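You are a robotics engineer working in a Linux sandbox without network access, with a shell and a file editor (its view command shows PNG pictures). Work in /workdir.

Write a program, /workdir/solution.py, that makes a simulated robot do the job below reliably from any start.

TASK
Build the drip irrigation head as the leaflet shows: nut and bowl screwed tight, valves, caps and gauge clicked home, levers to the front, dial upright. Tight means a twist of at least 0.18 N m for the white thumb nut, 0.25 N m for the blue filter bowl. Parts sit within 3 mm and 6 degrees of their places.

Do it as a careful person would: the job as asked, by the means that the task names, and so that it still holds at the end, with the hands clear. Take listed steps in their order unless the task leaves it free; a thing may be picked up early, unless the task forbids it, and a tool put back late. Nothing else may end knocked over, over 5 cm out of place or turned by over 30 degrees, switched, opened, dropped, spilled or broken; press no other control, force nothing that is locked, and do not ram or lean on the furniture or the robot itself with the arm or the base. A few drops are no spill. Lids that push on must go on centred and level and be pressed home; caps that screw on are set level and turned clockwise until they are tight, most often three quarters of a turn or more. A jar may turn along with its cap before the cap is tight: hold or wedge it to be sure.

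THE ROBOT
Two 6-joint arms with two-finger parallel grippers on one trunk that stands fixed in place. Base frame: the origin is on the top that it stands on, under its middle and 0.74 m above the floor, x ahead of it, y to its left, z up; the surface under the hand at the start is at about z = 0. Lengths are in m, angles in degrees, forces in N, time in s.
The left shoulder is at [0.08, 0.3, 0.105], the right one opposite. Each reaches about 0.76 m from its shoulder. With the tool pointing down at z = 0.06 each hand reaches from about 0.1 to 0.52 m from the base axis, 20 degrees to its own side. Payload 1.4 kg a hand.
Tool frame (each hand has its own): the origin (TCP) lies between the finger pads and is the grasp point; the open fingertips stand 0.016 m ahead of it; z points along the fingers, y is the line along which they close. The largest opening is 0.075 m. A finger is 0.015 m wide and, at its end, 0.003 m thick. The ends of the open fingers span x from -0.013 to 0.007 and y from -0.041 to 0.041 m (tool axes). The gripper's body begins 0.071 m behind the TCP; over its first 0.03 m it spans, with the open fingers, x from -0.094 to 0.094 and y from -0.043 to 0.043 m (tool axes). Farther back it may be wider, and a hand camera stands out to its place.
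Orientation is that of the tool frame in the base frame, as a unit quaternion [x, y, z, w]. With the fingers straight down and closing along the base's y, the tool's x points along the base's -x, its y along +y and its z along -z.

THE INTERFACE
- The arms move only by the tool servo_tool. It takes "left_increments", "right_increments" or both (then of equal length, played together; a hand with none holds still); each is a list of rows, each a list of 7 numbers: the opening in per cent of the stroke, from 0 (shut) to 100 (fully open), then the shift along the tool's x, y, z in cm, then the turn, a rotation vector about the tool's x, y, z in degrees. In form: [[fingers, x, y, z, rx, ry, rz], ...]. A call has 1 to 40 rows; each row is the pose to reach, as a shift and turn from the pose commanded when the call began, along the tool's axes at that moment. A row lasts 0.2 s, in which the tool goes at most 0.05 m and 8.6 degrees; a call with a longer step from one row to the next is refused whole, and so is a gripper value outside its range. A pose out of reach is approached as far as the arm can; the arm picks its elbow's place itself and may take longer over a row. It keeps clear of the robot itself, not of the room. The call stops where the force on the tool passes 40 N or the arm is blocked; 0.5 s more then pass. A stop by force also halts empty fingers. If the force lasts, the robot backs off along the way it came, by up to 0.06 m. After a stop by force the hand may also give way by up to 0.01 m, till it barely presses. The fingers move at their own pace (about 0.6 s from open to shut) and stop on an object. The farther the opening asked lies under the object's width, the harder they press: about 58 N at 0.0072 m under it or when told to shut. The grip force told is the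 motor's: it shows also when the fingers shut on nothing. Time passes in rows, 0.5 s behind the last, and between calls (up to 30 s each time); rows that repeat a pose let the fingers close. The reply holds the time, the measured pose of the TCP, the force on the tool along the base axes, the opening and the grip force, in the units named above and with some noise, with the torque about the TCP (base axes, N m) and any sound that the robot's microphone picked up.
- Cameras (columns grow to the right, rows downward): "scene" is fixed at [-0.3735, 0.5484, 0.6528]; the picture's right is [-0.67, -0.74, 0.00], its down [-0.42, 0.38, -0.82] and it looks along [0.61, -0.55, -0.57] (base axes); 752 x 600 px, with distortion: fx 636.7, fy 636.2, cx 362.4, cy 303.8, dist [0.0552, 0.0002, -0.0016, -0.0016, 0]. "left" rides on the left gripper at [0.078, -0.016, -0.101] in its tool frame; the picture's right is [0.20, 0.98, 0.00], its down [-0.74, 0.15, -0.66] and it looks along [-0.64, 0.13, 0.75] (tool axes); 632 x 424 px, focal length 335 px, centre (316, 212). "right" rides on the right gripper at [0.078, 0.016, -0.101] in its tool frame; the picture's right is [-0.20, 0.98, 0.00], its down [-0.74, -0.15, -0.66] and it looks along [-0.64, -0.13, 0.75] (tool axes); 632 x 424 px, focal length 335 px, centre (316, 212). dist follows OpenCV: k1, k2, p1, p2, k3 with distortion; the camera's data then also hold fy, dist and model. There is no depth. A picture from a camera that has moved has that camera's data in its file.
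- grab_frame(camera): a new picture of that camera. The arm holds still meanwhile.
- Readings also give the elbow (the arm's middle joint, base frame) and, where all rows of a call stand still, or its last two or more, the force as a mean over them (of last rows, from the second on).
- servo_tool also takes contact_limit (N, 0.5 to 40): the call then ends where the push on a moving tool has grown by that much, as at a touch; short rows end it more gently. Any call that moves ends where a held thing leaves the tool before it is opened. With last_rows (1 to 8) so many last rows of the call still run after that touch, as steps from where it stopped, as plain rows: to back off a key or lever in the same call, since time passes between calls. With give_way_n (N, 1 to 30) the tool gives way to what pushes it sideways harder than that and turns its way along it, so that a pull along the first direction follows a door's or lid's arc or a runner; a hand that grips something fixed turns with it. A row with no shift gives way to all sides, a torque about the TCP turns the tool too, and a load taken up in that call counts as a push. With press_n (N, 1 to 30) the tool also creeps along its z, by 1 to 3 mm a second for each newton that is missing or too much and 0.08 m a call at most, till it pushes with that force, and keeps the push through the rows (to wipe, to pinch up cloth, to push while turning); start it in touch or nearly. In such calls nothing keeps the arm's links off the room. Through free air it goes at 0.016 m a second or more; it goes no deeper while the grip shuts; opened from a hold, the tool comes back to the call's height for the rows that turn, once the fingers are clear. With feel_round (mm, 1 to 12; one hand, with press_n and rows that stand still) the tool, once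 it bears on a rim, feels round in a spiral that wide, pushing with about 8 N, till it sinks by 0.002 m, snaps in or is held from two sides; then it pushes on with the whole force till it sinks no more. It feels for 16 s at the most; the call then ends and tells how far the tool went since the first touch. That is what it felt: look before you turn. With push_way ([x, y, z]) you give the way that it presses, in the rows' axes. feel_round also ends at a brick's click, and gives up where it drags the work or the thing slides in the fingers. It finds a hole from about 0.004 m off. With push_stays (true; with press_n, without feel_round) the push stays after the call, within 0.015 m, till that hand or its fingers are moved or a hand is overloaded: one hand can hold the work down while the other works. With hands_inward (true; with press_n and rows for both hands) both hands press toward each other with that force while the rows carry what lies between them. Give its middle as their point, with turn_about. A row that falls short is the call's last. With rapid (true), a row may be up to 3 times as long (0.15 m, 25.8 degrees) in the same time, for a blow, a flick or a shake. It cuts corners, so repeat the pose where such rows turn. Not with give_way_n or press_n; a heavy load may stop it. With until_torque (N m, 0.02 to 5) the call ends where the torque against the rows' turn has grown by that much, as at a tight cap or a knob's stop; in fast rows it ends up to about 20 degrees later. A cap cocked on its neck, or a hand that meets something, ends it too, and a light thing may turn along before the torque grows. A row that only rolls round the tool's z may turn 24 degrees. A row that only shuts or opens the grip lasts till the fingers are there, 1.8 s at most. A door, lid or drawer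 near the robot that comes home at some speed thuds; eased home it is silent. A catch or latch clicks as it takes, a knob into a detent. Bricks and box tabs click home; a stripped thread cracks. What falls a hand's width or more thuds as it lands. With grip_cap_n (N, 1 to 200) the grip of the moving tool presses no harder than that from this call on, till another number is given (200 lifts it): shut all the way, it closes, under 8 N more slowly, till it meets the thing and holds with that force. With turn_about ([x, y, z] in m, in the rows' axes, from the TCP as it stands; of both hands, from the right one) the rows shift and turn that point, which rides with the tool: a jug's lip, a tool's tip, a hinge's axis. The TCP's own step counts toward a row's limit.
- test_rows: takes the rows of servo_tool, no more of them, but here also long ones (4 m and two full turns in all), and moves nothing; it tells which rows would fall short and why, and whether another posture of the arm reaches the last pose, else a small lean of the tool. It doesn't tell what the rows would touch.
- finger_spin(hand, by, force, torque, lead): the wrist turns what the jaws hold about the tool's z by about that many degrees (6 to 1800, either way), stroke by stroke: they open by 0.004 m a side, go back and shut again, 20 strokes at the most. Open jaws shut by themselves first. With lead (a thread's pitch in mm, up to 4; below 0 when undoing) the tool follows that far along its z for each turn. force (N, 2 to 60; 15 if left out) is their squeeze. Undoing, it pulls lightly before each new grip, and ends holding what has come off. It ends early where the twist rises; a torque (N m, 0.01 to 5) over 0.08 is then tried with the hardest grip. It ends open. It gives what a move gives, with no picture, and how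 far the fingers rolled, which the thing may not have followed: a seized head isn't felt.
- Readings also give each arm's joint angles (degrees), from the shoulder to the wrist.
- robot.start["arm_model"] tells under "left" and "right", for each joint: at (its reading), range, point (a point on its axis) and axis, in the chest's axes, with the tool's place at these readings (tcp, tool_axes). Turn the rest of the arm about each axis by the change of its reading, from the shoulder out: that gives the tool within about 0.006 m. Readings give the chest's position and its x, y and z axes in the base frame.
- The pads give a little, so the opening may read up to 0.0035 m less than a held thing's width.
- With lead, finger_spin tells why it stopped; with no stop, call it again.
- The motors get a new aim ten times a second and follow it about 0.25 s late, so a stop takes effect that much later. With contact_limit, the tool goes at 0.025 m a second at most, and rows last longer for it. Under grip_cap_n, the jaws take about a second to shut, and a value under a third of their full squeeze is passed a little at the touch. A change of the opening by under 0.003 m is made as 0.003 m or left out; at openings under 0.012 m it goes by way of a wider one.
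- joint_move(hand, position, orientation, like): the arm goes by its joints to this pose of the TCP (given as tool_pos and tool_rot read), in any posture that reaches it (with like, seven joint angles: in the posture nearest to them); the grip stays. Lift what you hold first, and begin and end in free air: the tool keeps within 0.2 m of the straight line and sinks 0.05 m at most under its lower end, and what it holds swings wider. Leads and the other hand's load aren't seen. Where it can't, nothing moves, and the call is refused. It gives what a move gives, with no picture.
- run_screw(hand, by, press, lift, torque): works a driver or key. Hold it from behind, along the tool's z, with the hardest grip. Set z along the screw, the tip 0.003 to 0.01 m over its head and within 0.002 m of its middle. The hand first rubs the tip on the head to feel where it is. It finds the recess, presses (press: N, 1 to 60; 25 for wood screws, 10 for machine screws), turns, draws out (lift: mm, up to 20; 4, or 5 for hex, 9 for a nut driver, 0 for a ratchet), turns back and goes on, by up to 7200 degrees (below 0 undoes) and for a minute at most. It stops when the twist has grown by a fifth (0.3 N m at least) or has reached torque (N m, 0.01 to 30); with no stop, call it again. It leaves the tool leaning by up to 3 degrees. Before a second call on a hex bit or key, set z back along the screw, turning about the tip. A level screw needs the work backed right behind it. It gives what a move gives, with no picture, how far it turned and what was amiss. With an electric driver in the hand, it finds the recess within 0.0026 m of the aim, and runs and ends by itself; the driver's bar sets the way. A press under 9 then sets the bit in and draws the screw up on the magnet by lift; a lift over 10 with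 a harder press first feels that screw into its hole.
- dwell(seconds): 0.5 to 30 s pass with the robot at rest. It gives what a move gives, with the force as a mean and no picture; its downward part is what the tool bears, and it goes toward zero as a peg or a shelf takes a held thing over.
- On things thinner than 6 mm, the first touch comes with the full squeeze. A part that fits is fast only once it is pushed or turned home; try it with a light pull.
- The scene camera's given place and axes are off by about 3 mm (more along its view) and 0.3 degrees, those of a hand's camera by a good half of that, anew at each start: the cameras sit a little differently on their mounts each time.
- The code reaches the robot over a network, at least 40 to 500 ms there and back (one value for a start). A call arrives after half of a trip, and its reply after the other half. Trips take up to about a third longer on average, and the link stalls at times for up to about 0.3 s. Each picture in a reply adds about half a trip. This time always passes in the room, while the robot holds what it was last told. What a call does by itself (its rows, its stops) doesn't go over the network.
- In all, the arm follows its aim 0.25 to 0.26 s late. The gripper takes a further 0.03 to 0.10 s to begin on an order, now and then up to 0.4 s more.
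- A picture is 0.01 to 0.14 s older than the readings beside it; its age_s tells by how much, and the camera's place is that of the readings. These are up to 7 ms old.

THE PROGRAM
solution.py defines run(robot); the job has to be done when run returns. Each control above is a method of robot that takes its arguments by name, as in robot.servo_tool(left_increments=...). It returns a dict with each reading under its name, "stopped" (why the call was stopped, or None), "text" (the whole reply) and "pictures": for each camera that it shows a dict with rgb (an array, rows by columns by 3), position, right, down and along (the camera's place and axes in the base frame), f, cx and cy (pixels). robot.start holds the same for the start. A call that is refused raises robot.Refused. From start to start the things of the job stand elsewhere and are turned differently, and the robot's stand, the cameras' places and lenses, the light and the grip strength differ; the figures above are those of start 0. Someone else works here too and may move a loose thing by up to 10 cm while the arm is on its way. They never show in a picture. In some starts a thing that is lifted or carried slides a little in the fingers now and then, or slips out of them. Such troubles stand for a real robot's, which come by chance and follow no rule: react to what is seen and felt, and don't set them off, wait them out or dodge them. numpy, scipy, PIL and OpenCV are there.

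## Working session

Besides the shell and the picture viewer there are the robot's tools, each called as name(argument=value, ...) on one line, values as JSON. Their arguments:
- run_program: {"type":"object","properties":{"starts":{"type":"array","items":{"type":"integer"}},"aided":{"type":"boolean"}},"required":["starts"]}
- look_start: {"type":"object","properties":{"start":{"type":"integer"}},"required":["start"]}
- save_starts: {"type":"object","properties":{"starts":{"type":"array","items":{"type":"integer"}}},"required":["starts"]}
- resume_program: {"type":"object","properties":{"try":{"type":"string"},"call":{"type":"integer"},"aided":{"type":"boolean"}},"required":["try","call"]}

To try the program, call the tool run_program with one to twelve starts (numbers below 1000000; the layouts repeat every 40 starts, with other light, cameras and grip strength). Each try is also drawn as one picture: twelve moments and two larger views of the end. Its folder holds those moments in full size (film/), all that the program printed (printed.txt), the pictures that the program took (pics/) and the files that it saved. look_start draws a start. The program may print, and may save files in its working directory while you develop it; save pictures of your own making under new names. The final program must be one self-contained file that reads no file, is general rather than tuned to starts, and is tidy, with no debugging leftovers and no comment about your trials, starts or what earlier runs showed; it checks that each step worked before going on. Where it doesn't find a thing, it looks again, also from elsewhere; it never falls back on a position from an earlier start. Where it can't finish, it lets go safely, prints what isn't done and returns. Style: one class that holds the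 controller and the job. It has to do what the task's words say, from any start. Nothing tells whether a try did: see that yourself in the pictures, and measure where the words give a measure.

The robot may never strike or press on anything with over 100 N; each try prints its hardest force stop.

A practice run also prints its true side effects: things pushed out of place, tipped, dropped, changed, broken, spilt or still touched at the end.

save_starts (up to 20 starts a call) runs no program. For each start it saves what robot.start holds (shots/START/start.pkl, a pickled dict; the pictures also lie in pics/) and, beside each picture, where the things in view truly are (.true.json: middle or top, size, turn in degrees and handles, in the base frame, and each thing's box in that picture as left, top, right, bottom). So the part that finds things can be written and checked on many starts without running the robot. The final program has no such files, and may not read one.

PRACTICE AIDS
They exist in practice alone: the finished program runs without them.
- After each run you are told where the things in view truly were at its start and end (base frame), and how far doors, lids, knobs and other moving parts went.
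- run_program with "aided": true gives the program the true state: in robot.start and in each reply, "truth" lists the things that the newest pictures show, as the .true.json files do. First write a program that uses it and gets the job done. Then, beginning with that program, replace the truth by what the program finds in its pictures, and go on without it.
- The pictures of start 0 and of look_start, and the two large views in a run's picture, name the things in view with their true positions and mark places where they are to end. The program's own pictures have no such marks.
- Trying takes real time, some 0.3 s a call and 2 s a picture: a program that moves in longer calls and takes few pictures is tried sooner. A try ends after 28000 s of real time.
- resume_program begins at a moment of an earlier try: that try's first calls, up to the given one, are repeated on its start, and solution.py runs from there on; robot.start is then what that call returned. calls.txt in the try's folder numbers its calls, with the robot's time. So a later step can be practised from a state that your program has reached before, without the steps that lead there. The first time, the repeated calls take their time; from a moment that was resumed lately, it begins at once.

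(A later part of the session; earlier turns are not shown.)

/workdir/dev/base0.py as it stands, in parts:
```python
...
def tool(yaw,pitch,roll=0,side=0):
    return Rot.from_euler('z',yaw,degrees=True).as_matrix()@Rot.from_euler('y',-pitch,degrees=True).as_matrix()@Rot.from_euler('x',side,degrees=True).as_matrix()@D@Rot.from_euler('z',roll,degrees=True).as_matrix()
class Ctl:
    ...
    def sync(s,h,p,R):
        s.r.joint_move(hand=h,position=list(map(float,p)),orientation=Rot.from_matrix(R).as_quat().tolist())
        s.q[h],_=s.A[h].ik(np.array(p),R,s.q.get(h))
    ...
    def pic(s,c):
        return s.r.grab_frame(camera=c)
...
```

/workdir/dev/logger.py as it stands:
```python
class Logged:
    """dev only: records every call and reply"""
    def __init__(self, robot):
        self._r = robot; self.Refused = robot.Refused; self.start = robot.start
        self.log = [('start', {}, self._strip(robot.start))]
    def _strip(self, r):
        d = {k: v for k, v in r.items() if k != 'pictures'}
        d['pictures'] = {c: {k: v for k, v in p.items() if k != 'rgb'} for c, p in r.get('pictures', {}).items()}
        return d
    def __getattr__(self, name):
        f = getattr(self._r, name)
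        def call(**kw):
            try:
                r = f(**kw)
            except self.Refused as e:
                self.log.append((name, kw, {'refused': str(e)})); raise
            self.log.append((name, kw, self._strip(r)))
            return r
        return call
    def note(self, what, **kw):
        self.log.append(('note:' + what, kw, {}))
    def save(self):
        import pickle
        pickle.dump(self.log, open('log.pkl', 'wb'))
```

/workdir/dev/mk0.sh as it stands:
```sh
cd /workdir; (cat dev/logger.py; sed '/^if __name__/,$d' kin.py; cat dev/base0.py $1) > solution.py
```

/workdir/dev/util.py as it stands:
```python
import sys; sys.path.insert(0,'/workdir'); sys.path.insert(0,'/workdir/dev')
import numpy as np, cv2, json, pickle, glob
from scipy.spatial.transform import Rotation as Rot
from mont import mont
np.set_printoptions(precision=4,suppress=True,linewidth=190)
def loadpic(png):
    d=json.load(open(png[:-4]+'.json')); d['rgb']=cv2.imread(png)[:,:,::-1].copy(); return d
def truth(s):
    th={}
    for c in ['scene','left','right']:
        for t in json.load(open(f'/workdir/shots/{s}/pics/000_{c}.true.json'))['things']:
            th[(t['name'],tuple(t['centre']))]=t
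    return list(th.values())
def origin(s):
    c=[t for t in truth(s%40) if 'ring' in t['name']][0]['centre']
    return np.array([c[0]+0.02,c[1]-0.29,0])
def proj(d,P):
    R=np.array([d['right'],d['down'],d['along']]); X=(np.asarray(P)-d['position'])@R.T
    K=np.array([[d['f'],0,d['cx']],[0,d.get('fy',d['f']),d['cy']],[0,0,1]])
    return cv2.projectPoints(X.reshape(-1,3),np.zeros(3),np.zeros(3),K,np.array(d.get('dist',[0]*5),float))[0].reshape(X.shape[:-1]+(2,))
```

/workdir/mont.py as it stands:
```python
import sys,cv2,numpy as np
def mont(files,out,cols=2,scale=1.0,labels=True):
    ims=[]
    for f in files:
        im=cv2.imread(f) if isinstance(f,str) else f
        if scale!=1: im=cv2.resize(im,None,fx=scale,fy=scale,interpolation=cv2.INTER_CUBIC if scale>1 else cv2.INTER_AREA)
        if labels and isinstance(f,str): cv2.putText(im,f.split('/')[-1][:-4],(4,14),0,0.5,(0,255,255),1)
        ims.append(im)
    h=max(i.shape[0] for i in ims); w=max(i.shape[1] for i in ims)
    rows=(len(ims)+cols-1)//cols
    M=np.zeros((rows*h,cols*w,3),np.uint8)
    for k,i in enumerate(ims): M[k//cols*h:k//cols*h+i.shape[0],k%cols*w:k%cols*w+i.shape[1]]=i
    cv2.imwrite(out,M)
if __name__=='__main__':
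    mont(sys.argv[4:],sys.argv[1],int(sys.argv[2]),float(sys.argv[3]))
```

View /workdir/v/a.png

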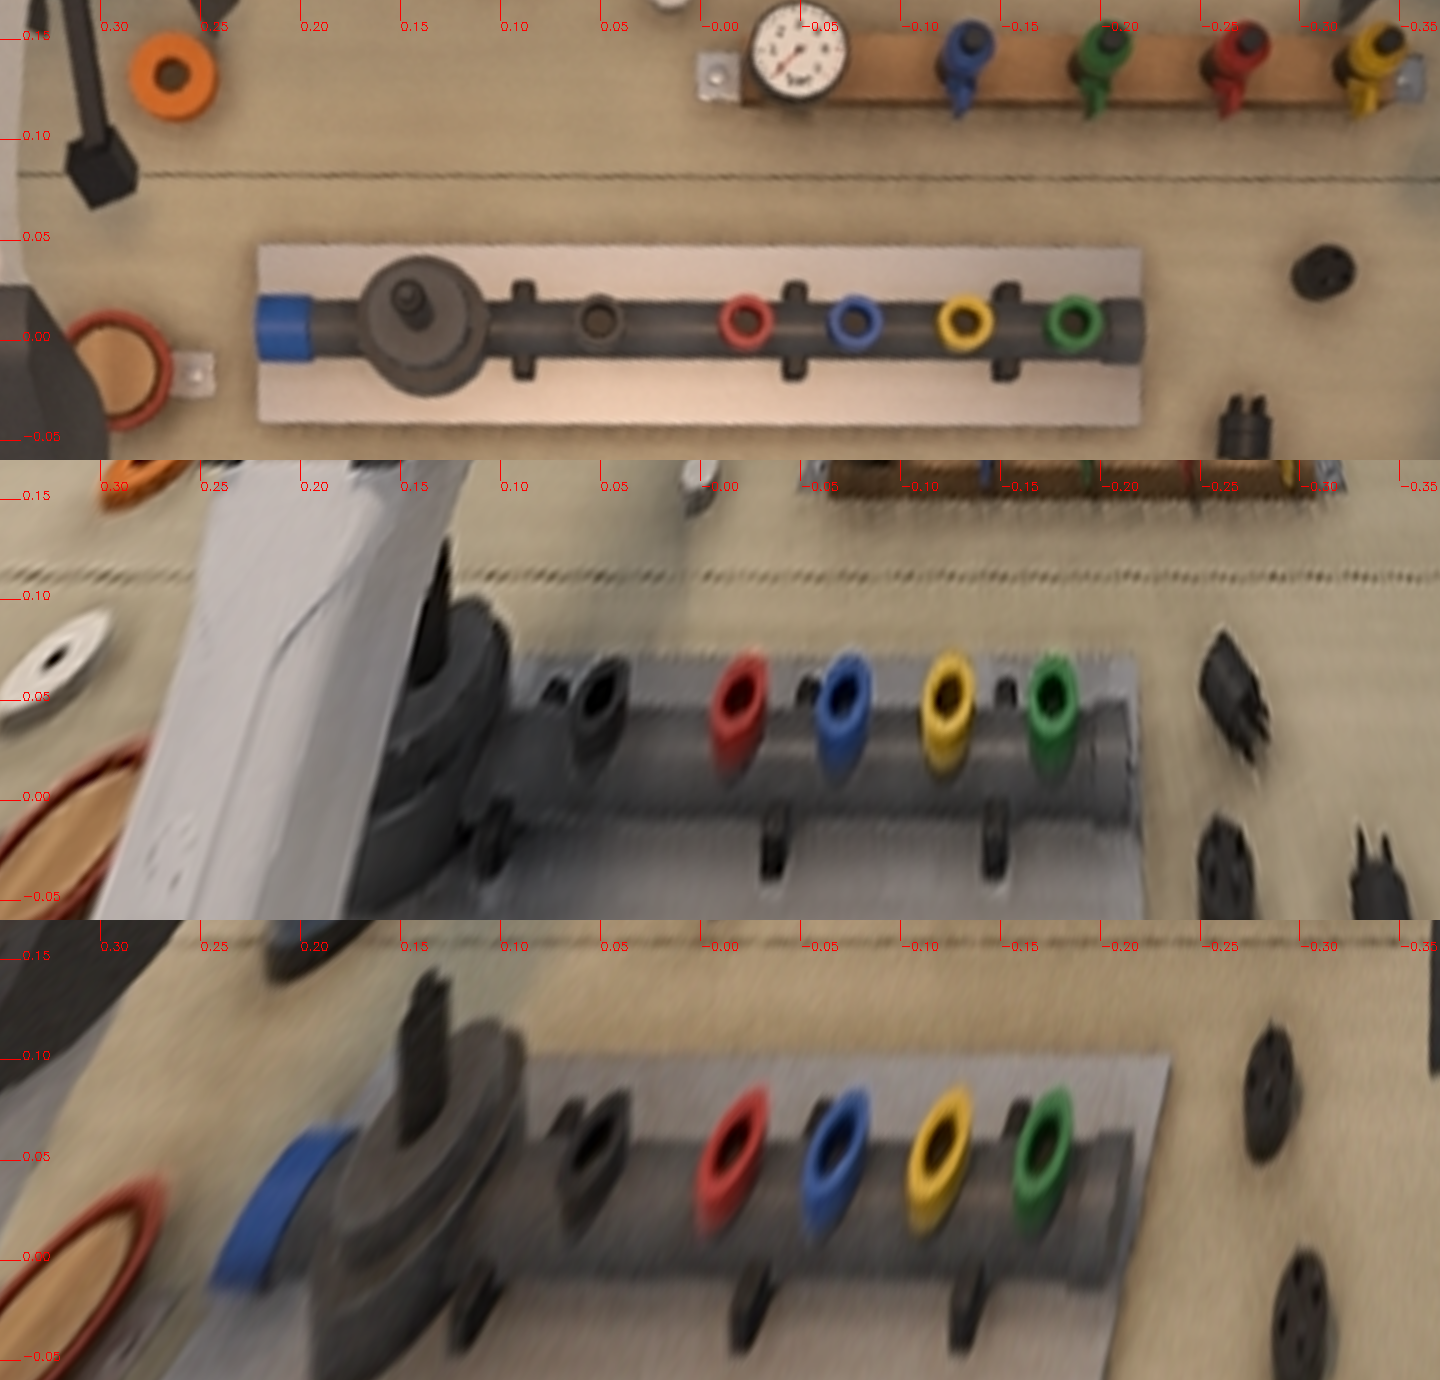

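```bash
cd /workdir; mkdir -p src; cat > src/00_head.py <<'E'
"""Builds the drip irrigation head of the leaflet with a two-armed robot."""
from types import SimpleNamespace

import cv2
import numpy as np
from scipy.spatial.transform import Rotation

MM = 0.001
DEG = np.pi / 180
X, Y, Z = np.eye(3)


# ---------------------------------------------------------------- poses

def turn(vector):
    """Rotation matrix of a rotation vector."""
    return cv2.Rodrigues(np.asarray(vector, float))[0]


def turn_vector(matrix):
    return Rotation.from_matrix(matrix).as_rotvec()


def pose(position=(0, 0, 0), axes=None):
    result = np.eye(4)
    result[:3, 3] = position
    if axes is not None:
        result[:3, :3] = axes
    return result


def inverse(p):
    return pose(-p[:3, :3].T @ p[:3, 3], p[:3, :3].T)


def apply(p, points):
    return np.asarray(points) @ p[:3, :3].T + p[:3, 3]


def shifted(p, shift):
    return pose(p[:3, 3] + shift, p[:3, :3])


def nudged(p, twist):
    """The pose shifted by twist[:3] and turned about its origin by twist[3:] (base axes)."""
    return pose(p[:3, 3] + twist[:3], turn(twist[3:]) @ p[:3, :3])


def twist_between(start, end):
    return np.r_[end[:3, 3] - start[:3, 3], turn_vector(end[:3, :3] @ start[:3, :3].T)]


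def unit(v):
    v = np.asarray(v, float)
    return v / (np.linalg.norm(v, axis=-1, keepdims=True) + 1e-12)


def wrap(angle, period=2 * np.pi):
    return (angle + period / 2) % period - period / 2


def heading(angle):
    return np.array([np.cos(angle), np.sin(angle), 0.0])


def spread(*sigmas):
    return np.diag(np.square(np.concatenate([np.atleast_1d(s) for s in sigmas]).astype(float)))

E
cat > src/20_vision.py <<'E'

# ---------------------------------------------------------------- pictures and models in them

def make_view(picture):
    """A picture freed of lens distortion, with its pinhole camera."""
    rgb = np.ascontiguousarray(picture["rgb"]).astype(np.uint8)
    f, cx, cy = picture["f"], picture["cx"], picture["cy"]
    if picture.get("dist") is not None:
        lens = np.array([[f, 0, cx], [0, picture.get("fy", f), cy], [0, 0, 1.0]])
        ideal = np.array([[f, 0, cx], [0, f, cy], [0, 0, 1.0]])
        maps = cv2.initUndistortRectifyMap(lens, np.array(picture["dist"], float), None, ideal,
                                           rgb.shape[1::-1], cv2.CV_32FC1)
        rgb = cv2.remap(rgb, *maps, cv2.INTER_CUBIC, borderMode=cv2.BORDER_REPLICATE)
    axes = np.array([picture["right"], picture["down"], picture["along"]], float).T
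    axes = Rotation.from_matrix(axes).as_matrix()
    return SimpleNamespace(image=cv2.GaussianBlur(rgb.astype(np.float32), (0, 0), 0.6), f=f,
                           centre=np.array([cx, cy]), size=np.array(rgb.shape[1::-1]),
                           pose=pose(picture["position"], axes), screens=[])


def project(view, points):
    local = (np.asarray(points) - view.pose[:3, 3]) @ view.pose[:3, :3]
    return view.f * local[..., :2] / np.maximum(local[..., 2:], 1e-3) + view.centre


def rays(view, pixels):
    flat = (np.asarray(pixels) - view.centre) / view.f
    return unit(np.concatenate([flat, np.ones_like(flat[..., :1])], -1)) @ view.pose[:3, :3].T


def on_plane(view, pixels, height):
    way = rays(view, pixels)
    eye = view.pose[:3, 3]
    return eye + way * ((height - eye[2]) / np.minimum(way[..., 2:], -1e-3))


def inside(view, pixels, margin=3):
    return ((pixels >= margin) & (pixels < view.size - 1 - margin)).all(-1)


def sample(image, pixels):
    grid = pixels.reshape(len(pixels), -1, 2).astype(np.float32)
    values = cv2.remap(image, grid[..., 0], grid[..., 1], cv2.INTER_LINEAR, borderMode=cv2.BORDER_REPLICATE)
    return values.reshape(pixels.shape[:-1] + image.shape[2:])


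def cast(solids, eye, ways):
    """Distance, number of the solid (-1 for the bench) and colour that each ray meets first."""
    depth = np.where(ways[:, 2] < 0, (-0.0005 - eye[2]) / np.minimum(ways[:, 2], -1e-6), 9.0)
    which = np.full(len(ways), -1)
    colour = np.tile(np.array(COLOURS["bench"], float), (len(ways), 1))
    to = solids["centre"] - eye
    along = ways @ to.T
    ray, solid = np.nonzero((to * to).sum(1) - along ** 2 < (solids["half"] ** 2).sum(1))
    if not len(ray):
        return depth, which, colour
    axes, half = solids["axes"][solid], solids["half"][solid]
    start = np.einsum("ni,nij->nj", -to, solids["axes"])[solid]
    way = np.einsum("ni,nij->nj", ways[ray], axes) + 1e-12
    entries = (-np.sign(way) * half - start) / way
    leave = ((np.sign(way) * half - start) / way).min(1)
    face = entries.argmax(1)
    enter = entries.max(1)
    normal = -np.sign(way) * np.eye(3)[face]
    a = (way[:, :2] ** 2).sum(1)
    nearest = -(start[:, :2] * way[:, :2]).sum(1) / a
    miss = ((start[:, :2] + nearest[:, None] * way[:, :2]) ** 2).sum(1)
    is_round = solids["round"][solid]
    chord = np.sqrt(np.maximum(half[:, 0] ** 2 - miss, 0) / a)
    wall = is_round & (nearest - chord >= enter)
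    enter = np.where(wall, nearest - chord, enter)
    leave = np.where(is_round, np.minimum(leave, nearest + chord), leave)
    chord = np.sqrt(np.maximum(solids["bore"][solid] ** 2 - miss, 0) / a)
    in_bore = np.abs(enter - nearest) < chord
    enter = np.where(in_bore, nearest + chord, enter)
    radial = unit((start + enter[:, None] * way) * [1, 1, 0])
    normal = np.where(in_bore[:, None], -radial, np.where(wall[:, None], radial, normal))
    shade = (0.76 + 0.24 * (axes[:, 2] * normal).sum(1)) * np.where(in_bore, 0.45, 1)
    hits = np.nonzero((enter < leave) & (enter > 0) & (enter < depth[ray]))[0]
    hits = hits[np.argsort(-enter[hits])]
    depth[ray[hits]], which[ray[hits]] = enter[hits], solid[hits]
    colour[ray[hits]] = solids["colour"][solid[hits]] * shade[hits, None]
    return depth, which, colour


def screen_depth(view, ways):
    """Distance to the robot's own parts along each ray."""
    depth = np.full(len(ways), np.inf)
    for planes in view.screens:
        slope = ways @ planes[:, :3].T + 1e-12
        reach = -(planes[:, :3] @ view.pose[:3, 3] + planes[:, 3]) / slope
        enter = np.where(slope < 0, reach, 0).max(1)
        hit = enter < np.where(slope > 0, reach, np.inf).min(1)
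        depth[hit] = np.minimum(depth[hit], enter[hit])
    return depth


def outline_points(solid, eye, step):
    """Points and tangents, in the solid's own frame, along all that may show as an edge."""
    half = solid["half"]
    points, tangents = [], []

    def line(middle, axis):
        count = max(1, int(round(2 * half[axis] / step)))
        points.append(middle + np.outer((2 * np.arange(count) + 1) / count - 1, np.eye(3)[axis] * half[axis]))
        tangents.append(np.tile(np.eye(3)[axis], (count, 1)))

    if not solid["round"]:
        for axis in range(3):
            for signs in ((0, 1, 1), (0, 1, -1), (0, -1, 1), (0, -1, -1)):
                middle = np.roll(signs, axis) * half
                if ((eye - middle) * middle > 0).any():
                    line(middle, axis)
        return np.vstack(points), np.vstack(tangents)
    for radius in (half[0], solid["bore"]):
        if radius > 0:
            angles = np.linspace(0, 2 * np.pi, max(6, int(2 * np.pi * radius / step)), endpoint=False)
            c, s = np.cos(angles), np.sin(angles)
            for end in (-1, 1):
                points.append(np.c_[radius * c, radius * s, np.full(len(c), end * half[2])])
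                tangents.append(np.c_[-s, c, 0 * c])
    distance = np.hypot(*eye[:2])
    if distance > half[0]:
        for side in (-1, 1):
            line(half[0] * heading(np.arctan2(eye[1], eye[0]) + side * np.arccos(half[0] / distance)), 2)
    return np.vstack(points), np.vstack(tangents)


def colour_code(log_rgb):
    """Brightness and two hue parts, weighted by how far each can be trusted."""
    return log_rgb @ np.array([[0.33, 1.3, 0.65], [0.34, -1.3, 0.65], [0.33, 0, -1.3]], np.float32)


def expected_edges(view, solids, others=None, spacing=4.0):
    """The edges of the solids that the view should show, each with its change of colour."""
    eye = view.pose[:3, 3]
    scene = solids if others is None else np.concatenate([solids, others])
    to = solids["centre"] - eye
    distance, radius = np.linalg.norm(to, axis=1), np.linalg.norm(solids["half"], axis=1)
    cone = np.arctan(np.linalg.norm(view.size) / 2 / view.f) + np.arcsin(np.minimum(radius / distance, 1))
    seen = np.nonzero(solids["traced"] & (to @ view.pose[:3, 2] > distance * np.cos(cone)))[0]
    points, tangents, owners = [np.zeros((0, 3))], [np.zeros((0, 3))], [np.zeros(0, int)]
    for number in seen:
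        solid = solids[number]
        step = spacing * distance[number] / view.f * (2.5 if radius[number] > 0.1 else 1)
        p, t = outline_points(solid, -to[number] @ solid["axes"], step)
        points.append(p @ solid["axes"].T + solid["centre"])
        tangents.append(t @ solid["axes"].T)
        owners.append(np.full(len(p), number))
    points, tangents, owners = np.vstack(points), np.vstack(tangents), np.concatenate(owners)
    pixels = project(view, points)
    keep = inside(view, pixels) & ((points - eye) @ view.pose[:3, 2] > 0.03) & (points[:, 2] > -0.02)
    points, tangents, owners, pixels = points[keep], tangents[keep], owners[keep], pixels[keep]
    run = project(view, points + tangents * 1e-4) - pixels
    normals = unit(run[:, ::-1] * [1, -1])
    ways = rays(view, np.vstack([pixels - 0.8 * normals, pixels + 0.8 * normals]))
    lift = max(0.0, -(points[:, 2].min() if len(points) else 0.0))
    scene = scene.copy()
    scene["centre"][:, 2] += lift
    depth, which, colour = (v.reshape((2, len(points)) + v.shape[1:]) for v in cast(scene, eye + lift * Z, ways))
    range_ = np.linalg.norm(points - eye, axis=1)
    tolerance = 0.003 + np.sqrt(2 * scene["half"][owners, :2].min(1) * range_ / view.f)
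    own = (which == owners) & (np.abs(depth - range_) < tolerance)
    change = colour_code(np.log(colour[1] + 12) - np.log(colour[0] + 12))
    change[((which >= 0) & scene["shiny"][which]).any(0) & (colour.min(2) > 70).all(0), 0] = 0
    hidden = screen_depth(view, ways).reshape(2, -1) < depth
    keep = own.any(0) & (depth > range_ - tolerance).all(0) & ~hidden.any(0)
    keep &= np.linalg.norm(change, axis=1) > 0.1
    keep &= np.linalg.norm(run, axis=1) > 0.2 * 1e-4 * view.f / range_
    return SimpleNamespace(points=points[keep], normals=normals[keep], change=change[keep], owners=owners[keep])


def agreement(step, change):
    """How well the seen steps of colour bear out the expected ones: near 1 for a clear match."""
    size = np.linalg.norm(change, axis=-1)
    along = (step * change).sum(-1) / size
    across = np.sqrt(np.maximum((step * step).sum(-1) - along ** 2, 0))
    return (along - 0.5 * across) / (0.45 * size + 0.03)


def trace_edges(view, edges, pixels, reach):
    """Offset along each normal to the best matching edge in the picture, and its strength."""
    offsets = np.arange(-reach - 2, reach + 2.01, 0.5)
    line = pixels[:, None] + offsets[:, None] * edges.normals[:, None]
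    side = (edges.normals[:, ::-1] * [1, -1])[:, None]
    profile = sum(sample(view.image, line + k * side) for k in (-1.2, 0, 1.2)) / 3
    before, after, offsets = profile[:, :-4], profile[:, 4:], offsets[2:-2]
    score = agreement(colour_code(np.log(after + 12) - np.log(before + 12)), edges.change[:, None])
    peak = (score[:, 1:-1] >= score[:, :-2]) & (score[:, 1:-1] > score[:, 2:])
    merit = np.tanh(np.maximum(score[:, 1:-1], 0)) * np.exp(-0.5 * (offsets[1:-1] / reach) ** 2) * peak
    best = merit.argmax(1) + 1
    rows = np.arange(len(best))
    strength = np.where(peak[rows, best - 1], np.clip(score[rows, best], 0, 1), 0)
    slope = ((after - before) * (after - before)[rows, best][:, None]).sum(-1)
    for _ in range(3):
        best = np.clip(best + (slope[rows, best + 1] > slope[rows, best]) * 1
                       - (slope[rows, best - 1] > slope[rows, best]) * 1, 1, len(offsets) - 2)
    left, middle, right = (slope[rows, best + k] for k in (-1, 0, 1))
    fraction = np.clip(0.5 * (left - right) / np.minimum(left - 2 * middle + right, -1e-6), -1, 1)
    return offsets[best] + 0.5 * fraction, strength


def edge_slopes(view, points, normals, pivot):
    """Pixels that each edge moves along its normal for a twist about the pivot."""
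    local = (points - view.pose[:3, 3]) @ view.pose[:3, :3]
    by_local = view.f / local[:, 2:] * np.c_[normals, -(normals * local[:, :2]).sum(1) / local[:, 2]]
    by_point = by_local @ view.pose[:3, :3].T
    return np.c_[by_point, np.cross(points - pivot, by_point)]


def best_shift(view, edges, reach, pixels=None):
    """Scores of the edges for all shifts in the picture up to reach pixels, and those shifts."""
    stride = 1 if reach <= 8 else 2
    if not hasattr(view, "steps"):
        view.steps = {}
    if stride not in view.steps:
        code = colour_code(np.log(cv2.GaussianBlur(view.image, (0, 0), 0.7 * stride) + 12))
        gain = (1.1 + 1.1 * stride) / 8
        view.steps[stride] = [gain * cv2.Sobel(code, cv2.CV_32F, *d) for d in ((1, 0), (0, 1))]
    chosen = np.arange(len(edges.points))[::1 + len(edges.points) // 260]
    pixels = (project(view, edges.points) if pixels is None else pixels)[chosen]
    span = np.arange(-(reach // stride), reach // stride + 1) * stride
    shifts = np.stack(np.meshgrid(span, span), -1).reshape(-1, 2)
    grid = pixels[:, None] + shifts
    normals = edges.normals[chosen].astype(np.float32)
    step = sum(sample(image, grid) * normals[:, None, k, None] for k, image in enumerate(view.steps[stride]))
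    score = agreement(step, edges.change[chosen, None].astype(np.float32))
    return np.clip(score, -0.2, 1).mean(0), shifts


def fit_model(view, shape, guess, covariance, others=None, search=0, reaches=(6, 4, 2.5, 2)):
    """The pose near the guess at which the shape's edges match the picture.

    The covariance tells how far the guess may be off, as a twist about its origin. With search,
    the best shift within so many pixels is taken first.
    """
    stiffness = np.linalg.inv(covariance)
    found = SimpleNamespace(pose=guess, score=0.0, count=0, information=np.zeros((6, 6)), surprise=0.0)
    for round_, reach in enumerate(((None,) if search else ()) + tuple(reaches)):
        edges = expected_edges(view, placed(shape, found.pose), others, 4.0 if reach else 3.0)
        if len(edges.points) < 8:
            found.score, found.count = 0.0, len(edges.points)
            return found
        pixels = project(view, edges.points)
        if reach is None:
            score, shifts = best_shift(view, edges, search)
            offset = edges.normals @ shifts[(score - 0.08 * (shifts ** 2).sum(1) / search ** 2).argmax()]
            strength, scale = np.ones(len(offset)), 1e3
        else:
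            offset, strength = trace_edges(view, edges, pixels, reach)
            scale = 0.35 + 0.2 * reach
        targets = pixels + offset[:, None] * edges.normals
        local = apply(inverse(found.pose), edges.points)
        noise = (0.6 if reach and reach < 3 else 1.2 if reach else 4.0) * max(1.0, np.sqrt(len(local) / 150))
        for iteration in range(5):
            points = apply(found.pose, local)
            miss = ((targets - project(view, points)) * edges.normals).sum(1)
            width = scale * (3.0, 2.0, 1.4, 1.0, 1.0)[iteration]
            weight = strength * (strength > 0.15) / (1 + (miss / width) ** 2) ** 2 / noise ** 2
            slopes = edge_slopes(view, points, edges.normals, found.pose[:3, 3])
            found.information = slopes.T @ (slopes * weight[:, None])
            drift = twist_between(guess, found.pose)
            found.pose = nudged(found.pose, np.linalg.solve(found.information + stiffness,
                                                            slopes.T @ (weight * miss) - stiffness @ drift))
        merit = np.minimum(np.linalg.norm(edges.change, axis=1), 0.6)
        match = np.minimum(strength / 0.6, 1) * np.exp(-0.5 * (miss / 0.9) ** 2)
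        found.score, found.count = float(match @ merit / merit.sum()), len(local)
        found.edges, found.match, found.miss = edges, match, miss
    drift = twist_between(guess, found.pose)
    found.surprise = float(np.sqrt(drift @ stiffness @ drift))
    found.covariance = np.linalg.inv(found.information + stiffness)
    return found

E
cat > src/10_models.py <<'E'

# ---------------------------------------------------------------- shapes (in mm)

COLOURS = {"bench": (185, 172, 140), "orange": (225, 128, 48), "rubber": (165, 62, 45), "wood": (180, 132, 80),
           "grey": (82, 82, 85), "black": (45, 44, 44), "white": (215, 210, 200), "steel": (150, 150, 155),
           "red": (185, 50, 45), "blue": (48, 88, 175), "yellow": (205, 165, 45), "green": (42, 122, 55),
           "bowl": (75, 120, 175), "brass": (170, 135, 60)}
SOLID = np.dtype([("centre", float, 3), ("axes", float, (3, 3)), ("half", float, 3), ("round", bool),
                  ("bore", float), ("colour", float, 3), ("shiny", bool), ("traced", bool)])


def rod(span, radius, colour, at=(0, 0), bore=0.0, axis=2, traced=True):
    """A cylinder along an axis; at holds its place along the two axes that follow."""
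    axes = np.roll(np.eye(3), (axis + 1) % 3, 0)
    centre = axes @ [at[0], at[1], np.mean(span)] * MM
    half = np.array([radius, radius, (span[1] - span[0]) / 2]) * MM
    return np.array([(centre, axes, half, True, bore * MM, COLOURS[colour], colour == "steel", traced)], SOLID)


def block(xs, ys, zs, colour, traced=True):
    spans = np.array([xs, ys, zs], float) * MM
    half = np.abs(spans[:, 1] - spans[:, 0]) / 2
    return np.array([(spans.mean(1), np.eye(3), half, False, 0, COLOURS[colour], colour == "steel", traced)], SOLID)


def joined(*shapes):
    return np.concatenate(shapes) if shapes else np.zeros(0, SOLID)


def placed(shape, p):
    result = shape.copy()
    result["centre"] = apply(p, shape["centre"])
    result["axes"] = p[:3, :3] @ shape["axes"]
    return result

E
cat > dev/lib.py <<'E'
import sys,glob,os
sys.path.insert(0,'/workdir/dev')
from util import *
for _f in sorted(glob.glob('/workdir/src/[0-8]*.py')):
    exec(compile(open(_f).read(),_f,'exec'))
def draw(view,edges,match=None,scale=2,img=None,col=None):
    im=img if img is not None else cv2.resize(np.clip(view.image*1.15,0,255).astype(np.uint8)[:,:,::-1],None,fx=scale,fy=scale,interpolation=cv2.INTER_CUBIC)
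    px=(project(view,edges.points)+0.5)*scale-0.5
    for k,p in enumerate(px):
        c=col or ((0,255,0) if match is None or match[k]>0.4 else (0,0,255))
        cv2.circle(im,(int(round(p[0]*16)),int(round(p[1]*16))),12,c,-1,cv2.LINE_AA,4)
    return im
def runlog(run):
    """yields (kind, kw, reply, png files) """
    L=pickle.load(open(run+'/log.pkl','rb'))
    return L
def runpics(run):
    """list of (png, camera, last readings, index in log)"""
    L=runlog(run); files=sorted(glob.glob(run+'/pics/*.png'))
    files=[f for f in files if not os.path.basename(f).startswith('000_')]
    out=[];k=0;last=None
    for i,(n,kw,r) in enumerate(L):
        if 't' in r: last=r
        if n=='grab_frame':
            if k<len(files): out.append((files[k],kw['camera'],last,i))
            k+=1
    return out,L
E
cat > dev/t.py <<'E'
from lib import *
pics,L=runpics('runs/006_start0')
for f,c,r,i in pics[:3]:
    d=loadpic(f); v=make_view(d)
    T=pose(r[c+'_tool_pos'],Rot.from_quat(r[c+'_tool_rot']).as_matrix())
    print(f,(inverse(T)@v.pose)[:3])
for run in ['runs/006_start0','runs/006_start22']:
  pics,L=runpics(run)
  for h in ['left','right']:
    M=np.array([(inverse(pose(r[c+'_tool_pos'],Rot.from_quat(r[c+'_tool_rot']).as_matrix()))@make_view(loadpic(f)).pose)[:3] for f,c,r,i in pics if c==h])
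    print(h,M.mean(0),M.std(0).max(0))
ims=[cv2.imread(f).astype(float) for f,c,r,i in pics if c=='left']
m=np.median(ims,0)
im=cv2.resize(np.clip(m*2,0,255).astype(np.uint8),None,fx=2.5,fy=2.5,interpolation=cv2.INTER_CUBIC)
cv2.imwrite('v/a.png',im)
E
python3 dev/t.py
```

```text
runs/006_start0/pics/005_left.png [[ 0.2016 -0.7385 -0.6434  0.0778]
 [ 0.9795  0.1517  0.1328 -0.016 ]
 [-0.0004 -0.6569  0.754  -0.1018]]
runs/006_start0/pics/007_left.png [[ 0.1999 -0.7384 -0.6441  0.0782]
 [ 0.9798  0.1506  0.1315 -0.0158]
 [-0.0001 -0.6574  0.7536 -0.1017]]
runs/006_start0/pics/010_left.png [[ 0.2029 -0.7373 -0.6444  0.0777]
 [ 0.9792  0.1531  0.1331 -0.0161]
 [ 0.0005 -0.658   0.753  -0.1018]]
left [[ 0.2016 -0.7385 -0.6433  0.0776]
 [ 0.9795  0.1517  0.1328 -0.0159]
 [-0.0005 -0.6569  0.754  -0.1018]] [0.0016 0.0013 0.0012 0.0003]
right [[-0.2043 -0.7382 -0.6429  0.0779]
 [ 0.9789 -0.1543 -0.1339  0.0161]
 [-0.0004 -0.6567  0.7542 -0.1009]] [0.0014 0.0013 0.001  0.0003]
left [[ 0.2025 -0.7381 -0.6436  0.0779]
 [ 0.9793  0.152   0.1337 -0.0159]
 [-0.0009 -0.6573  0.7536 -0.1019]] [0.002  0.0015 0.0017 0.0003]
right [[-0.2035 -0.738  -0.6434  0.0777]
 [ 0.9791 -0.1539 -0.1332  0.0159]
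 [-0.0007 -0.6571  0.7538 -0.1009]] [0.0017 0.0014 0.0017 0.0003]
```

```bash
cd /workdir; cat > dev/e3.py <<'E'
def go(robot):
    c=Ctl(robot)
    for h,y in (('left',0.58),('right',-0.5)):
        c.go(h,[0.25,y,0.19],tool(0,20))
        c.go(h,[0.25,y,0.08],tool(0,-15))
        for g in (100,70,40,0):
            c.rows(h,[c.q[h]]*4,gap=g); c.pic(h)
    # press test on the bench with shut fingers
    h='right'
    c.go(h,[0.25,-0.5,0.04],tool(0,0),hold=2)
    for z in (0.025,0.02,0.015,0.01,0.005,0,-0.005,-0.01,-0.02,-0.03,-0.04,-0.05,-0.06,-0.04,-0.02,0,0.02,0.04):
        r=c.go(h,[0.25,-0.5,z],tool(0,0),hold=3,step=0.005)
        print(z,r['right_tool_pos'],r['right_tool_rot'],r['right_ft_force'],r['right_wrist_torque'],r['right_joint angles'],np.degrees(c.q[h]).round(1),r['stopped'])
        if z in (0.025,0,-0.03,-0.06): c.pic(h)
    c.sync(h,[0.25,-0.5,0.12],tool(0,0))
    c.go('right',[0.33,-0.12,0.2],tool(40,30),gap=100)
    c.go('left',[0.3,0.3,0.22],tool(0,30),gap=100)
    c.go('left',[0.36,0.08,0.24],tool(-40,40))
    c.go('right',[0.33,-0.05,0.26],tool(50,55)); c.pic('right'); c.pic('left')
    c.go('left',[0.33,0.08,0.22],tool(-40,30,-70)); c.pic('right');
    c.go('left',[0.33,0.08,0.22],tool(-40,30,70)); c.pic('right');
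    c.go('left',[0.33,0.08,0.22],tool(0,20,0)); c.pic('right');
    c.pic('scene')
E
sh dev/mk0.sh dev/e3.py
```

```text
(no output)
```

run_program(starts=[0], aided=true)

```text
start 0: the program ran to its end; ended at 91 s after 60 calls; force stops 1, the hardest at 42 N; side effects: none; picture: runs/007_start0/film.png
truly, at the start (base frame, m): red sealing ring middle [0.25, 0.32, 0.015], turned -90.0 degrees; orange filter pack middle [0.14, 0.098, 0.007], turned -112.0 degrees; orange filter pack middle [0.636, 0.175, 0.007], turned -106.0 degrees; orange filter pack middle [0.492, 0.23, 0.007], turned -60.0 degrees; white thumb nut middle [0.207, 0.432, 0.008], turned -69.0 degrees; blue filter bowl middle [0.459, 0.331, 0.029], turned -3.0 degrees; small white cap middle [0.422, 0.072, 0.009], turned 136.0 degrees; pressure gauge middle [0.4, -0.015, 0.03], turned -90.0 degrees; red valve middle [0.392, -0.225, 0.042], turned -90.0 degrees; black outlet head middle [0.16, -0.259, 0.016], turned -105.0 degrees; blue valve middle [0.392, -0.095, 0.042], turned -90.0 degrees; black outlet head middle [0.162, -0.18, 0.016], turned -120.0 degrees; yellow valve middle [0.392, -0.29, 0.042], turned -90.0 degrees; black outlet head middle [0.212, -0.243, 0.016], turned -97.0 degrees; green valve middle [0.392, -0.16, 0.042], turned -90.0 degrees; black outlet head middle [0.272, -0.29, 0.016], turned -127.0 degrees
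truly, at the end (base frame, m): red sealing ring middle [0.25, 0.32, 0.015], turned -90.0 degrees; orange filter pack middle [0.14, 0.098, 0.007], turned -112.0 degrees; orange filter pack middle [0.636, 0.175, 0.007], turned -106.0 degrees; orange filter pack middle [0.492, 0.23, 0.007], turned -60.0 degrees; white thumb nut middle [0.207, 0.432, 0.008], turned -69.0 degrees; blue filter bowl middle [0.459, 0.331, 0.029], turned -3.0 degrees; pressure gauge middle [0.4, -0.015, 0.03], turned -90.0 degrees; red valve middle [0.392, -0.225, 0.042], turned -90.0 degrees; black outlet head middle [0.16, -0.259, 0.016], turned -105.0 degrees; blue valve middle [0.392, -0.095, 0.042], turned -90.0 degrees; black outlet head middle [0.162, -0.18, 0.016], turned -120.0 degrees; yellow valve middle [0.392, -0.29, 0.042], turned -90.0 degrees; black outlet head middle [0.212, -0.243, 0.016], turned -97.0 degrees; green valve middle [0.392, -0.16, 0.042], turned -90.0 degrees; black outlet head middle [0.272, -0.29, 0.016], turned -127.0 degrees; drip manifold middle [0.27, 0.03, 0.07], turned -90.0 degrees
, 0.002] [1.4, 0.0, 16.4] [0.17, -0.03, -0.02] [-40.3, 12.7, 0.0, 115.7, 50.8, 90.6, -40.1] [-40.5  15.  118.3  46.6  90.  -40.5] None
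-0.01 [0.2518, -0.5023, 0.0166] [0.002, 1.0, -0.009, 0.002] [1.3, -0.6, 19.6] [0.18, -0.08, -0.03] [-40.3, 12.7, 0.0, 115.8, 50.6, 90.6, -40.1] [-40.5  15.6 118.9  45.5  90.  -40.5] None
-0.02 [0.2515, -0.5024, 0.0157] [0.002, 1.0, -0.009, 0.002] [0.9, 1.8, 25.4] [0.21, -0.11, 0.05] [-40.3, 12.8, 0.0, 115.9, 50.4, 90.7, -40.1] [-40.5  16.8 120.   43.2  90.  -40.5] None
-0.03 [0.2496, -0.501, 0.0125] [0.003, 1.0, -0.008, -0.001] [1.3, 1.0, 30.0] [0.23, -0.14, 0.05] [-40.3, 12.9, 0.0, 116.6, 50.0, 90.7, -40.1] [-40.5  18.  121.   41.   90.  -40.5] None
-0.04 [0.2495, -0.501, 0.0106] [0.002, 1.0, -0.008, -0.004] [1.8, 2.2, 37.4] [0.25, -0.15, 0.07] [-40.3, 13.2, 0.0, 116.7, 49.8, 90.9, -40.0] [-40.5  19.4 121.9  38.7  90.  -40.5] None
STOP stopped in row 4 (right hand): the force on the tool passed its limit at 42 N (the readings are from after the stop); the commanded pose is now the measured one
-0.05 [0.2519, -0.5011, 0.0177] [0.002, 1.0, -0.016, 0.001] [1.2, 1.9, 6.7] [-0.02, -0.05, 0.02] [-39.7, 12.2, 0.0, 116.2, 50.4, 91.3, -39.4] [-40.5  20.8 122.7  36.5  90.  -40.5] stopped in row 4 (right hand): the force on the tool passed its limit at 42 N (the readings are from after the stop); the commanded pose is now the measured one
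-0.06 [0.2517, -0.5012, 0.0174] [0.002, 1.0, -0.017, 0.001] [1.7, 0.6, 10.9] [0.1, -0.04, -0.01] [-39.7, 12.2, 0.0, 116.3, 50.3, 91.4, -39.4] [-40.5  22.3 123.4  34.2  90.  -40.5] None
-0.04 [0.2511, -0.5003, 0.0188] [0.003, 1.0, -0.015, -0.001] [-0.3, 1.9, -1.3] [-0.05, 0.03, -0.04] [-39.7, 12.1, 0.0, 116.1, 50.8, 91.4, -39.4] [-40.5  19.4 121.9  38.7  90.  -40.5] None
-0.02 [0.2472, -0.4968, 0.0313] [0.003, 1.0, -0.002, -0.016] [1.0, 0.0, -2.3] [-0.02, -0.06, -0.01] [-39.7, 11.9, 0.0, 113.6, 55.8, 91.4, -39.3] [-40.5  16.8 120.   43.2  90.  -40.5] None
0 [0.2476, -0.4967, 0.0522] [0.003, 1.0, -0.002, -0.016] [0.8, 0.3, -3.1] [-0.03, -0.04, -0.01] [-39.6, 10.5, 0.0, 110.2, 60.5, 91.4, -39.3] [-40.5  14.5 117.7  47.8  90.  -40.5] None
0.02 [0.2482, -0.4967, 0.0716] [0.002, 1.0, -0.002, -0.016] [-0.1, 0.3, -3.0] [-0.02, -0.04, 0.01] [-39.6, 9.6, 0.0, 106.8, 64.9, 91.4, -39.2] [-40.5  12.5 115.2  52.3  90.  -40.5] None
0.04 [0.249, -0.4973, 0.0917] [0.003, 1.0, -0.002, -0.017] [1.0, -0.8, -1.7] [-0.03, -0.04, 0.02] [-39.5, 9.0, 0.0, 102.8, 69.5, 91.4, -39.2] [-40.5  10.9 112.3  56.8  90.  -40.5] None
```

```bash
cd /workdir; head -9 runs/007_start0/printed.txt; ls runs/007_start0/pics/*.png | tr '\n' ' ' | sed 's#runs/007_start0/pics/##g'; P=runs/007_start0/pics; python3 mont.py v/a.png 3 1 $(ls $P/*.png | sed -n '4,7p;16,20p')
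```

```text
0.025 [0.2511, -0.5013, 0.0286] [0.002, 1.0, -0.004, -0.003] [2.5, -0.2, 0.5] [0.02, 0.08, -0.05] [-40.2, 12.1, 0.0, 113.7, 54.1, 90.6, -40.0] [-40.5  12.1 114.5  53.4  90.  -40.5] None
0.02 [0.2515, -0.5017, 0.0251] [0.003, 1.0, -0.007, 0.0] [-0.3, 0.0, 1.3] [0.0, 0.06, -0.06] [-40.3, 12.2, 0.0, 114.4, 52.9, 90.6, -40.0] [-40.5  12.5 115.2  52.3  90.  -40.5] None
0.015 [0.2526, -0.5028, 0.0219] [0.003, 1.0, -0.009, 0.003] [1.1, 1.1, 1.8] [0.02, 0.07, -0.02] [-40.3, 12.4, 0.0, 114.9, 51.8, 90.6, -40.0] [-40.5  13.  115.9  51.2  90.  -40.5] None
0.01 [0.2519, -0.5021, 0.018] [0.003, 1.0, -0.009, 0.002] [-0.6, -0.2, 5.2] [0.02, 0.05, 0.02] [-40.3, 12.6, 0.0, 115.6, 51.0, 90.6, -40.0] [-40.5  13.5 116.5  50.   90.  -40.5] None
0.005 [0.2519, -0.5022, 0.0176] [0.003, 1.0, -0.009, 0.002] [0.7, 0.2, 8.9] [0.06, 0.0, -0.02] [-40.3, 12.7, 0.0, 115.6, 50.9, 90.6, -40.1] [-40.5  14.  117.1  48.9  90.  -40.5] None
0 [0.2517, -0.5024, 0.0172] [0.002, 1.0, -0.009, 0.002] [1.0, -0.7, 11.6] [0.14, -0.02, -0.01] [-40.3, 12.7, 0.0, 115.6, 50.8, 90.6, -40.1] [-40.5  14.5 117.7  47.8  90.  -40.5] None
-0.005 [0.2517, -0.5024, 0.0168] [0.002, 1.0, -0.009, 0.002] [1.4, 0.0, 16.4] [0.17, -0.03, -0.02] [-40.3, 12.7, 0.0, 115.7, 50.8, 90.6, -40.1] [-40.5  15.  118.3  46.6  90.  -40.5] None
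-0.01 [0.2518, -0.5023, 0.0166] [0.002, 1.0, -0.009, 0.002] [1.3, -0.6, 19.6] [0.18, -0.08, -0.03] [-40.3, 12.7, 0.0, 115.8, 50.6, 90.6, -40.1] [-40.5  15.6 118.9  45.5  90.  -40.5] None
-0.02 [0.2515, -0.5024, 0.0157] [0.002, 1.0, -0.009, 0.002] [0.9, 1.8, 25.4] [0.21, -0.11, 0.05] [-40.3, 12.8, 0.0, 115.9, 50.4, 90.7, -40.1] [-40.5  16.8 120.   43.2  90.  -40.5] None
000_left.png 000_right.png 000_scene.png 007_left.png 010_left.png 012_left.png 014_left.png 019_right.png 022_right.png 024_right.png 026_right.png 030_right.png 038_right.png 044_right.png 049_right.png 054_right.png 064_right.png 065_left.png 068_right.png 071_right.png 073_right.png 074_scene.png 
```

View /workdir/v/a.png

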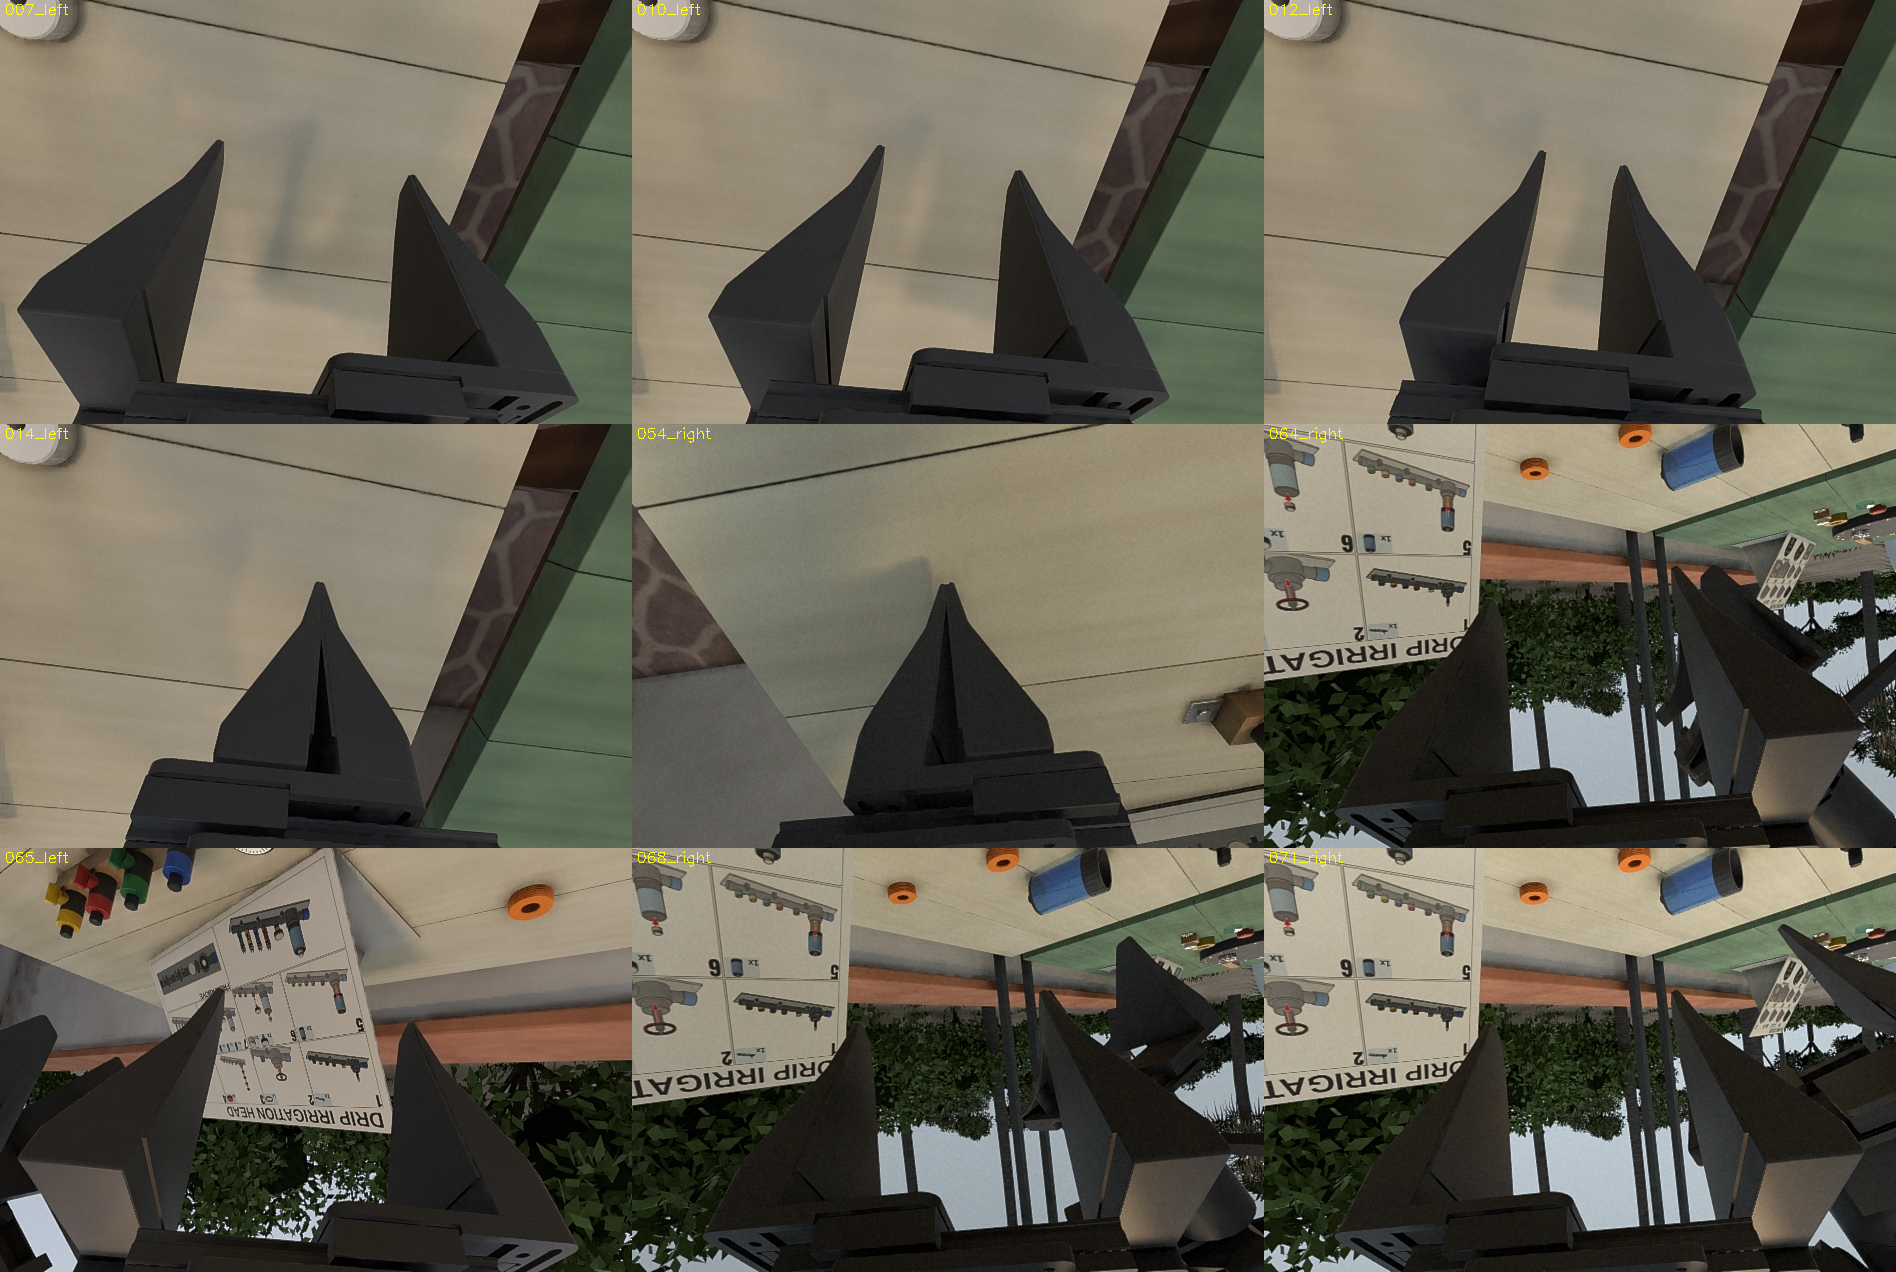

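```bash
cd /workdir; cat > dev/t.py <<'E'
from lib import *
pics,L=runpics('runs/007_start0')
print([r['left_finger_gap'] for f,c,r,i in pics[:4]])
gaps=[r['left_finger_gap'] for f,c,r,i in pics[:4]]
Mt=pose([0.0778,-0.016,-0.1018],Rot.from_matrix([[0.202,-0.7383,-0.6434],[0.9794,0.1518,0.1333],[-0.0006,-0.657,0.7538]]).as_matrix())
v=make_view(loadpic(pics[0][0])); v.pose=Mt
def tri(side,obs):
    A=np.zeros((3,3));b=np.zeros(3)
    for g,p in zip(gaps,obs):
        if p is None: continue
        d=rays(v,np.array(p,float)); o=Mt[:3,3]-side*g/2*Y; P=np.eye(3)-np.outer(d,d); A+=P;b+=P@o
    return np.linalg.solve(A,b)*1000
print('tip',tri(-1,[(220,140),(249,146),(277,151),(317,158)]))
print('outer front',tri(-1,[(18,310),(76,316),(136,321),None]))
print('kink',tri(-1,[(42,279),(95,286),(148,292),(222,298)]))
print('kink tip',tri(-1,[(185,180),(218,186),(253,192),(302,198)]))
print('inner front',tri(-1,[(123,319),(180,324),(235,329),None]))
print('B tip',tri(1,[(412,175),(386,170),(360,166),(321,159)]))
print('B carriage',tri(1,[(578,400),(537,397),(492,394),(426,388)]))
print('B carriage in',tri(1,[(331,356),(284,351),(229,346),(155,337)]))
def onY(p,y):
    d=rays(v,np.array(p,float)); return (Mt[:3,3]+d*(y-Mt[1,3])/d[1])*1000
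for p in [(412,175),(400,195),(395,250),(387,357),(480,330),(447,362),(500,366)]: print(p,onY(p,0.0375))
ims=[]
for k in (0,2):
    im=cv2.imread(pics[k][0]).astype(float); im=np.clip(255*(im/255)**0.6,0,255).astype(np.uint8)[120:]
    ims.append(cv2.resize(im,None,fx=2.5,fy=2.5,interpolation=cv2.INTER_CUBIC))
im=cv2.imread('shots/0/pics/000_scene.png')[40:240,340:480]; a=cv2.resize(im,None,fx=3.8,fy=3.8,interpolation=cv2.INTER_CUBIC)
im=cv2.imread('shots/25/pics/000_scene.png'); print(im.shape)
cv2.imwrite('v/a.png',ims[0]); 
mont([f'shots/{s}/pics/000_scene.png' for s in (25,29)],'v/b.png',2,1.2)
E
python3 dev/t.py
```

```text
[0.075, 0.0529, 0.03, 0.0]
tip [ 8.6478 -1.5377 11.8152]
outer front [  7.9462 -25.2147 -63.9175]
kink [  9.8916 -24.1395 -57.5524]
kink tip [  8.8533  -6.9072 -15.5611]
inner front [  9.9089  -4.5545 -64.4884]
B tip [ 9.5442  0.4057 10.1008]
B carriage [  8.3722  22.6836 -72.3083]
B carriage in [  7.4092 -35.3096 -66.8017]
(412, 175) [ 9.8848 37.5     9.5241]
(400, 195) [-2.2733 37.5    11.6765]
(395, 250) [-17.5333  37.5     -6.52  ]
(387, 357) [-43.3129  37.5    -40.0197]
(480, 330) [ 13.1714  37.5    -59.8598]
(447, 362) [ -4.1769  37.5    -59.7169]
(500, 366) [ 14.8362  37.5    -69.1937]
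(600, 752, 3)
```

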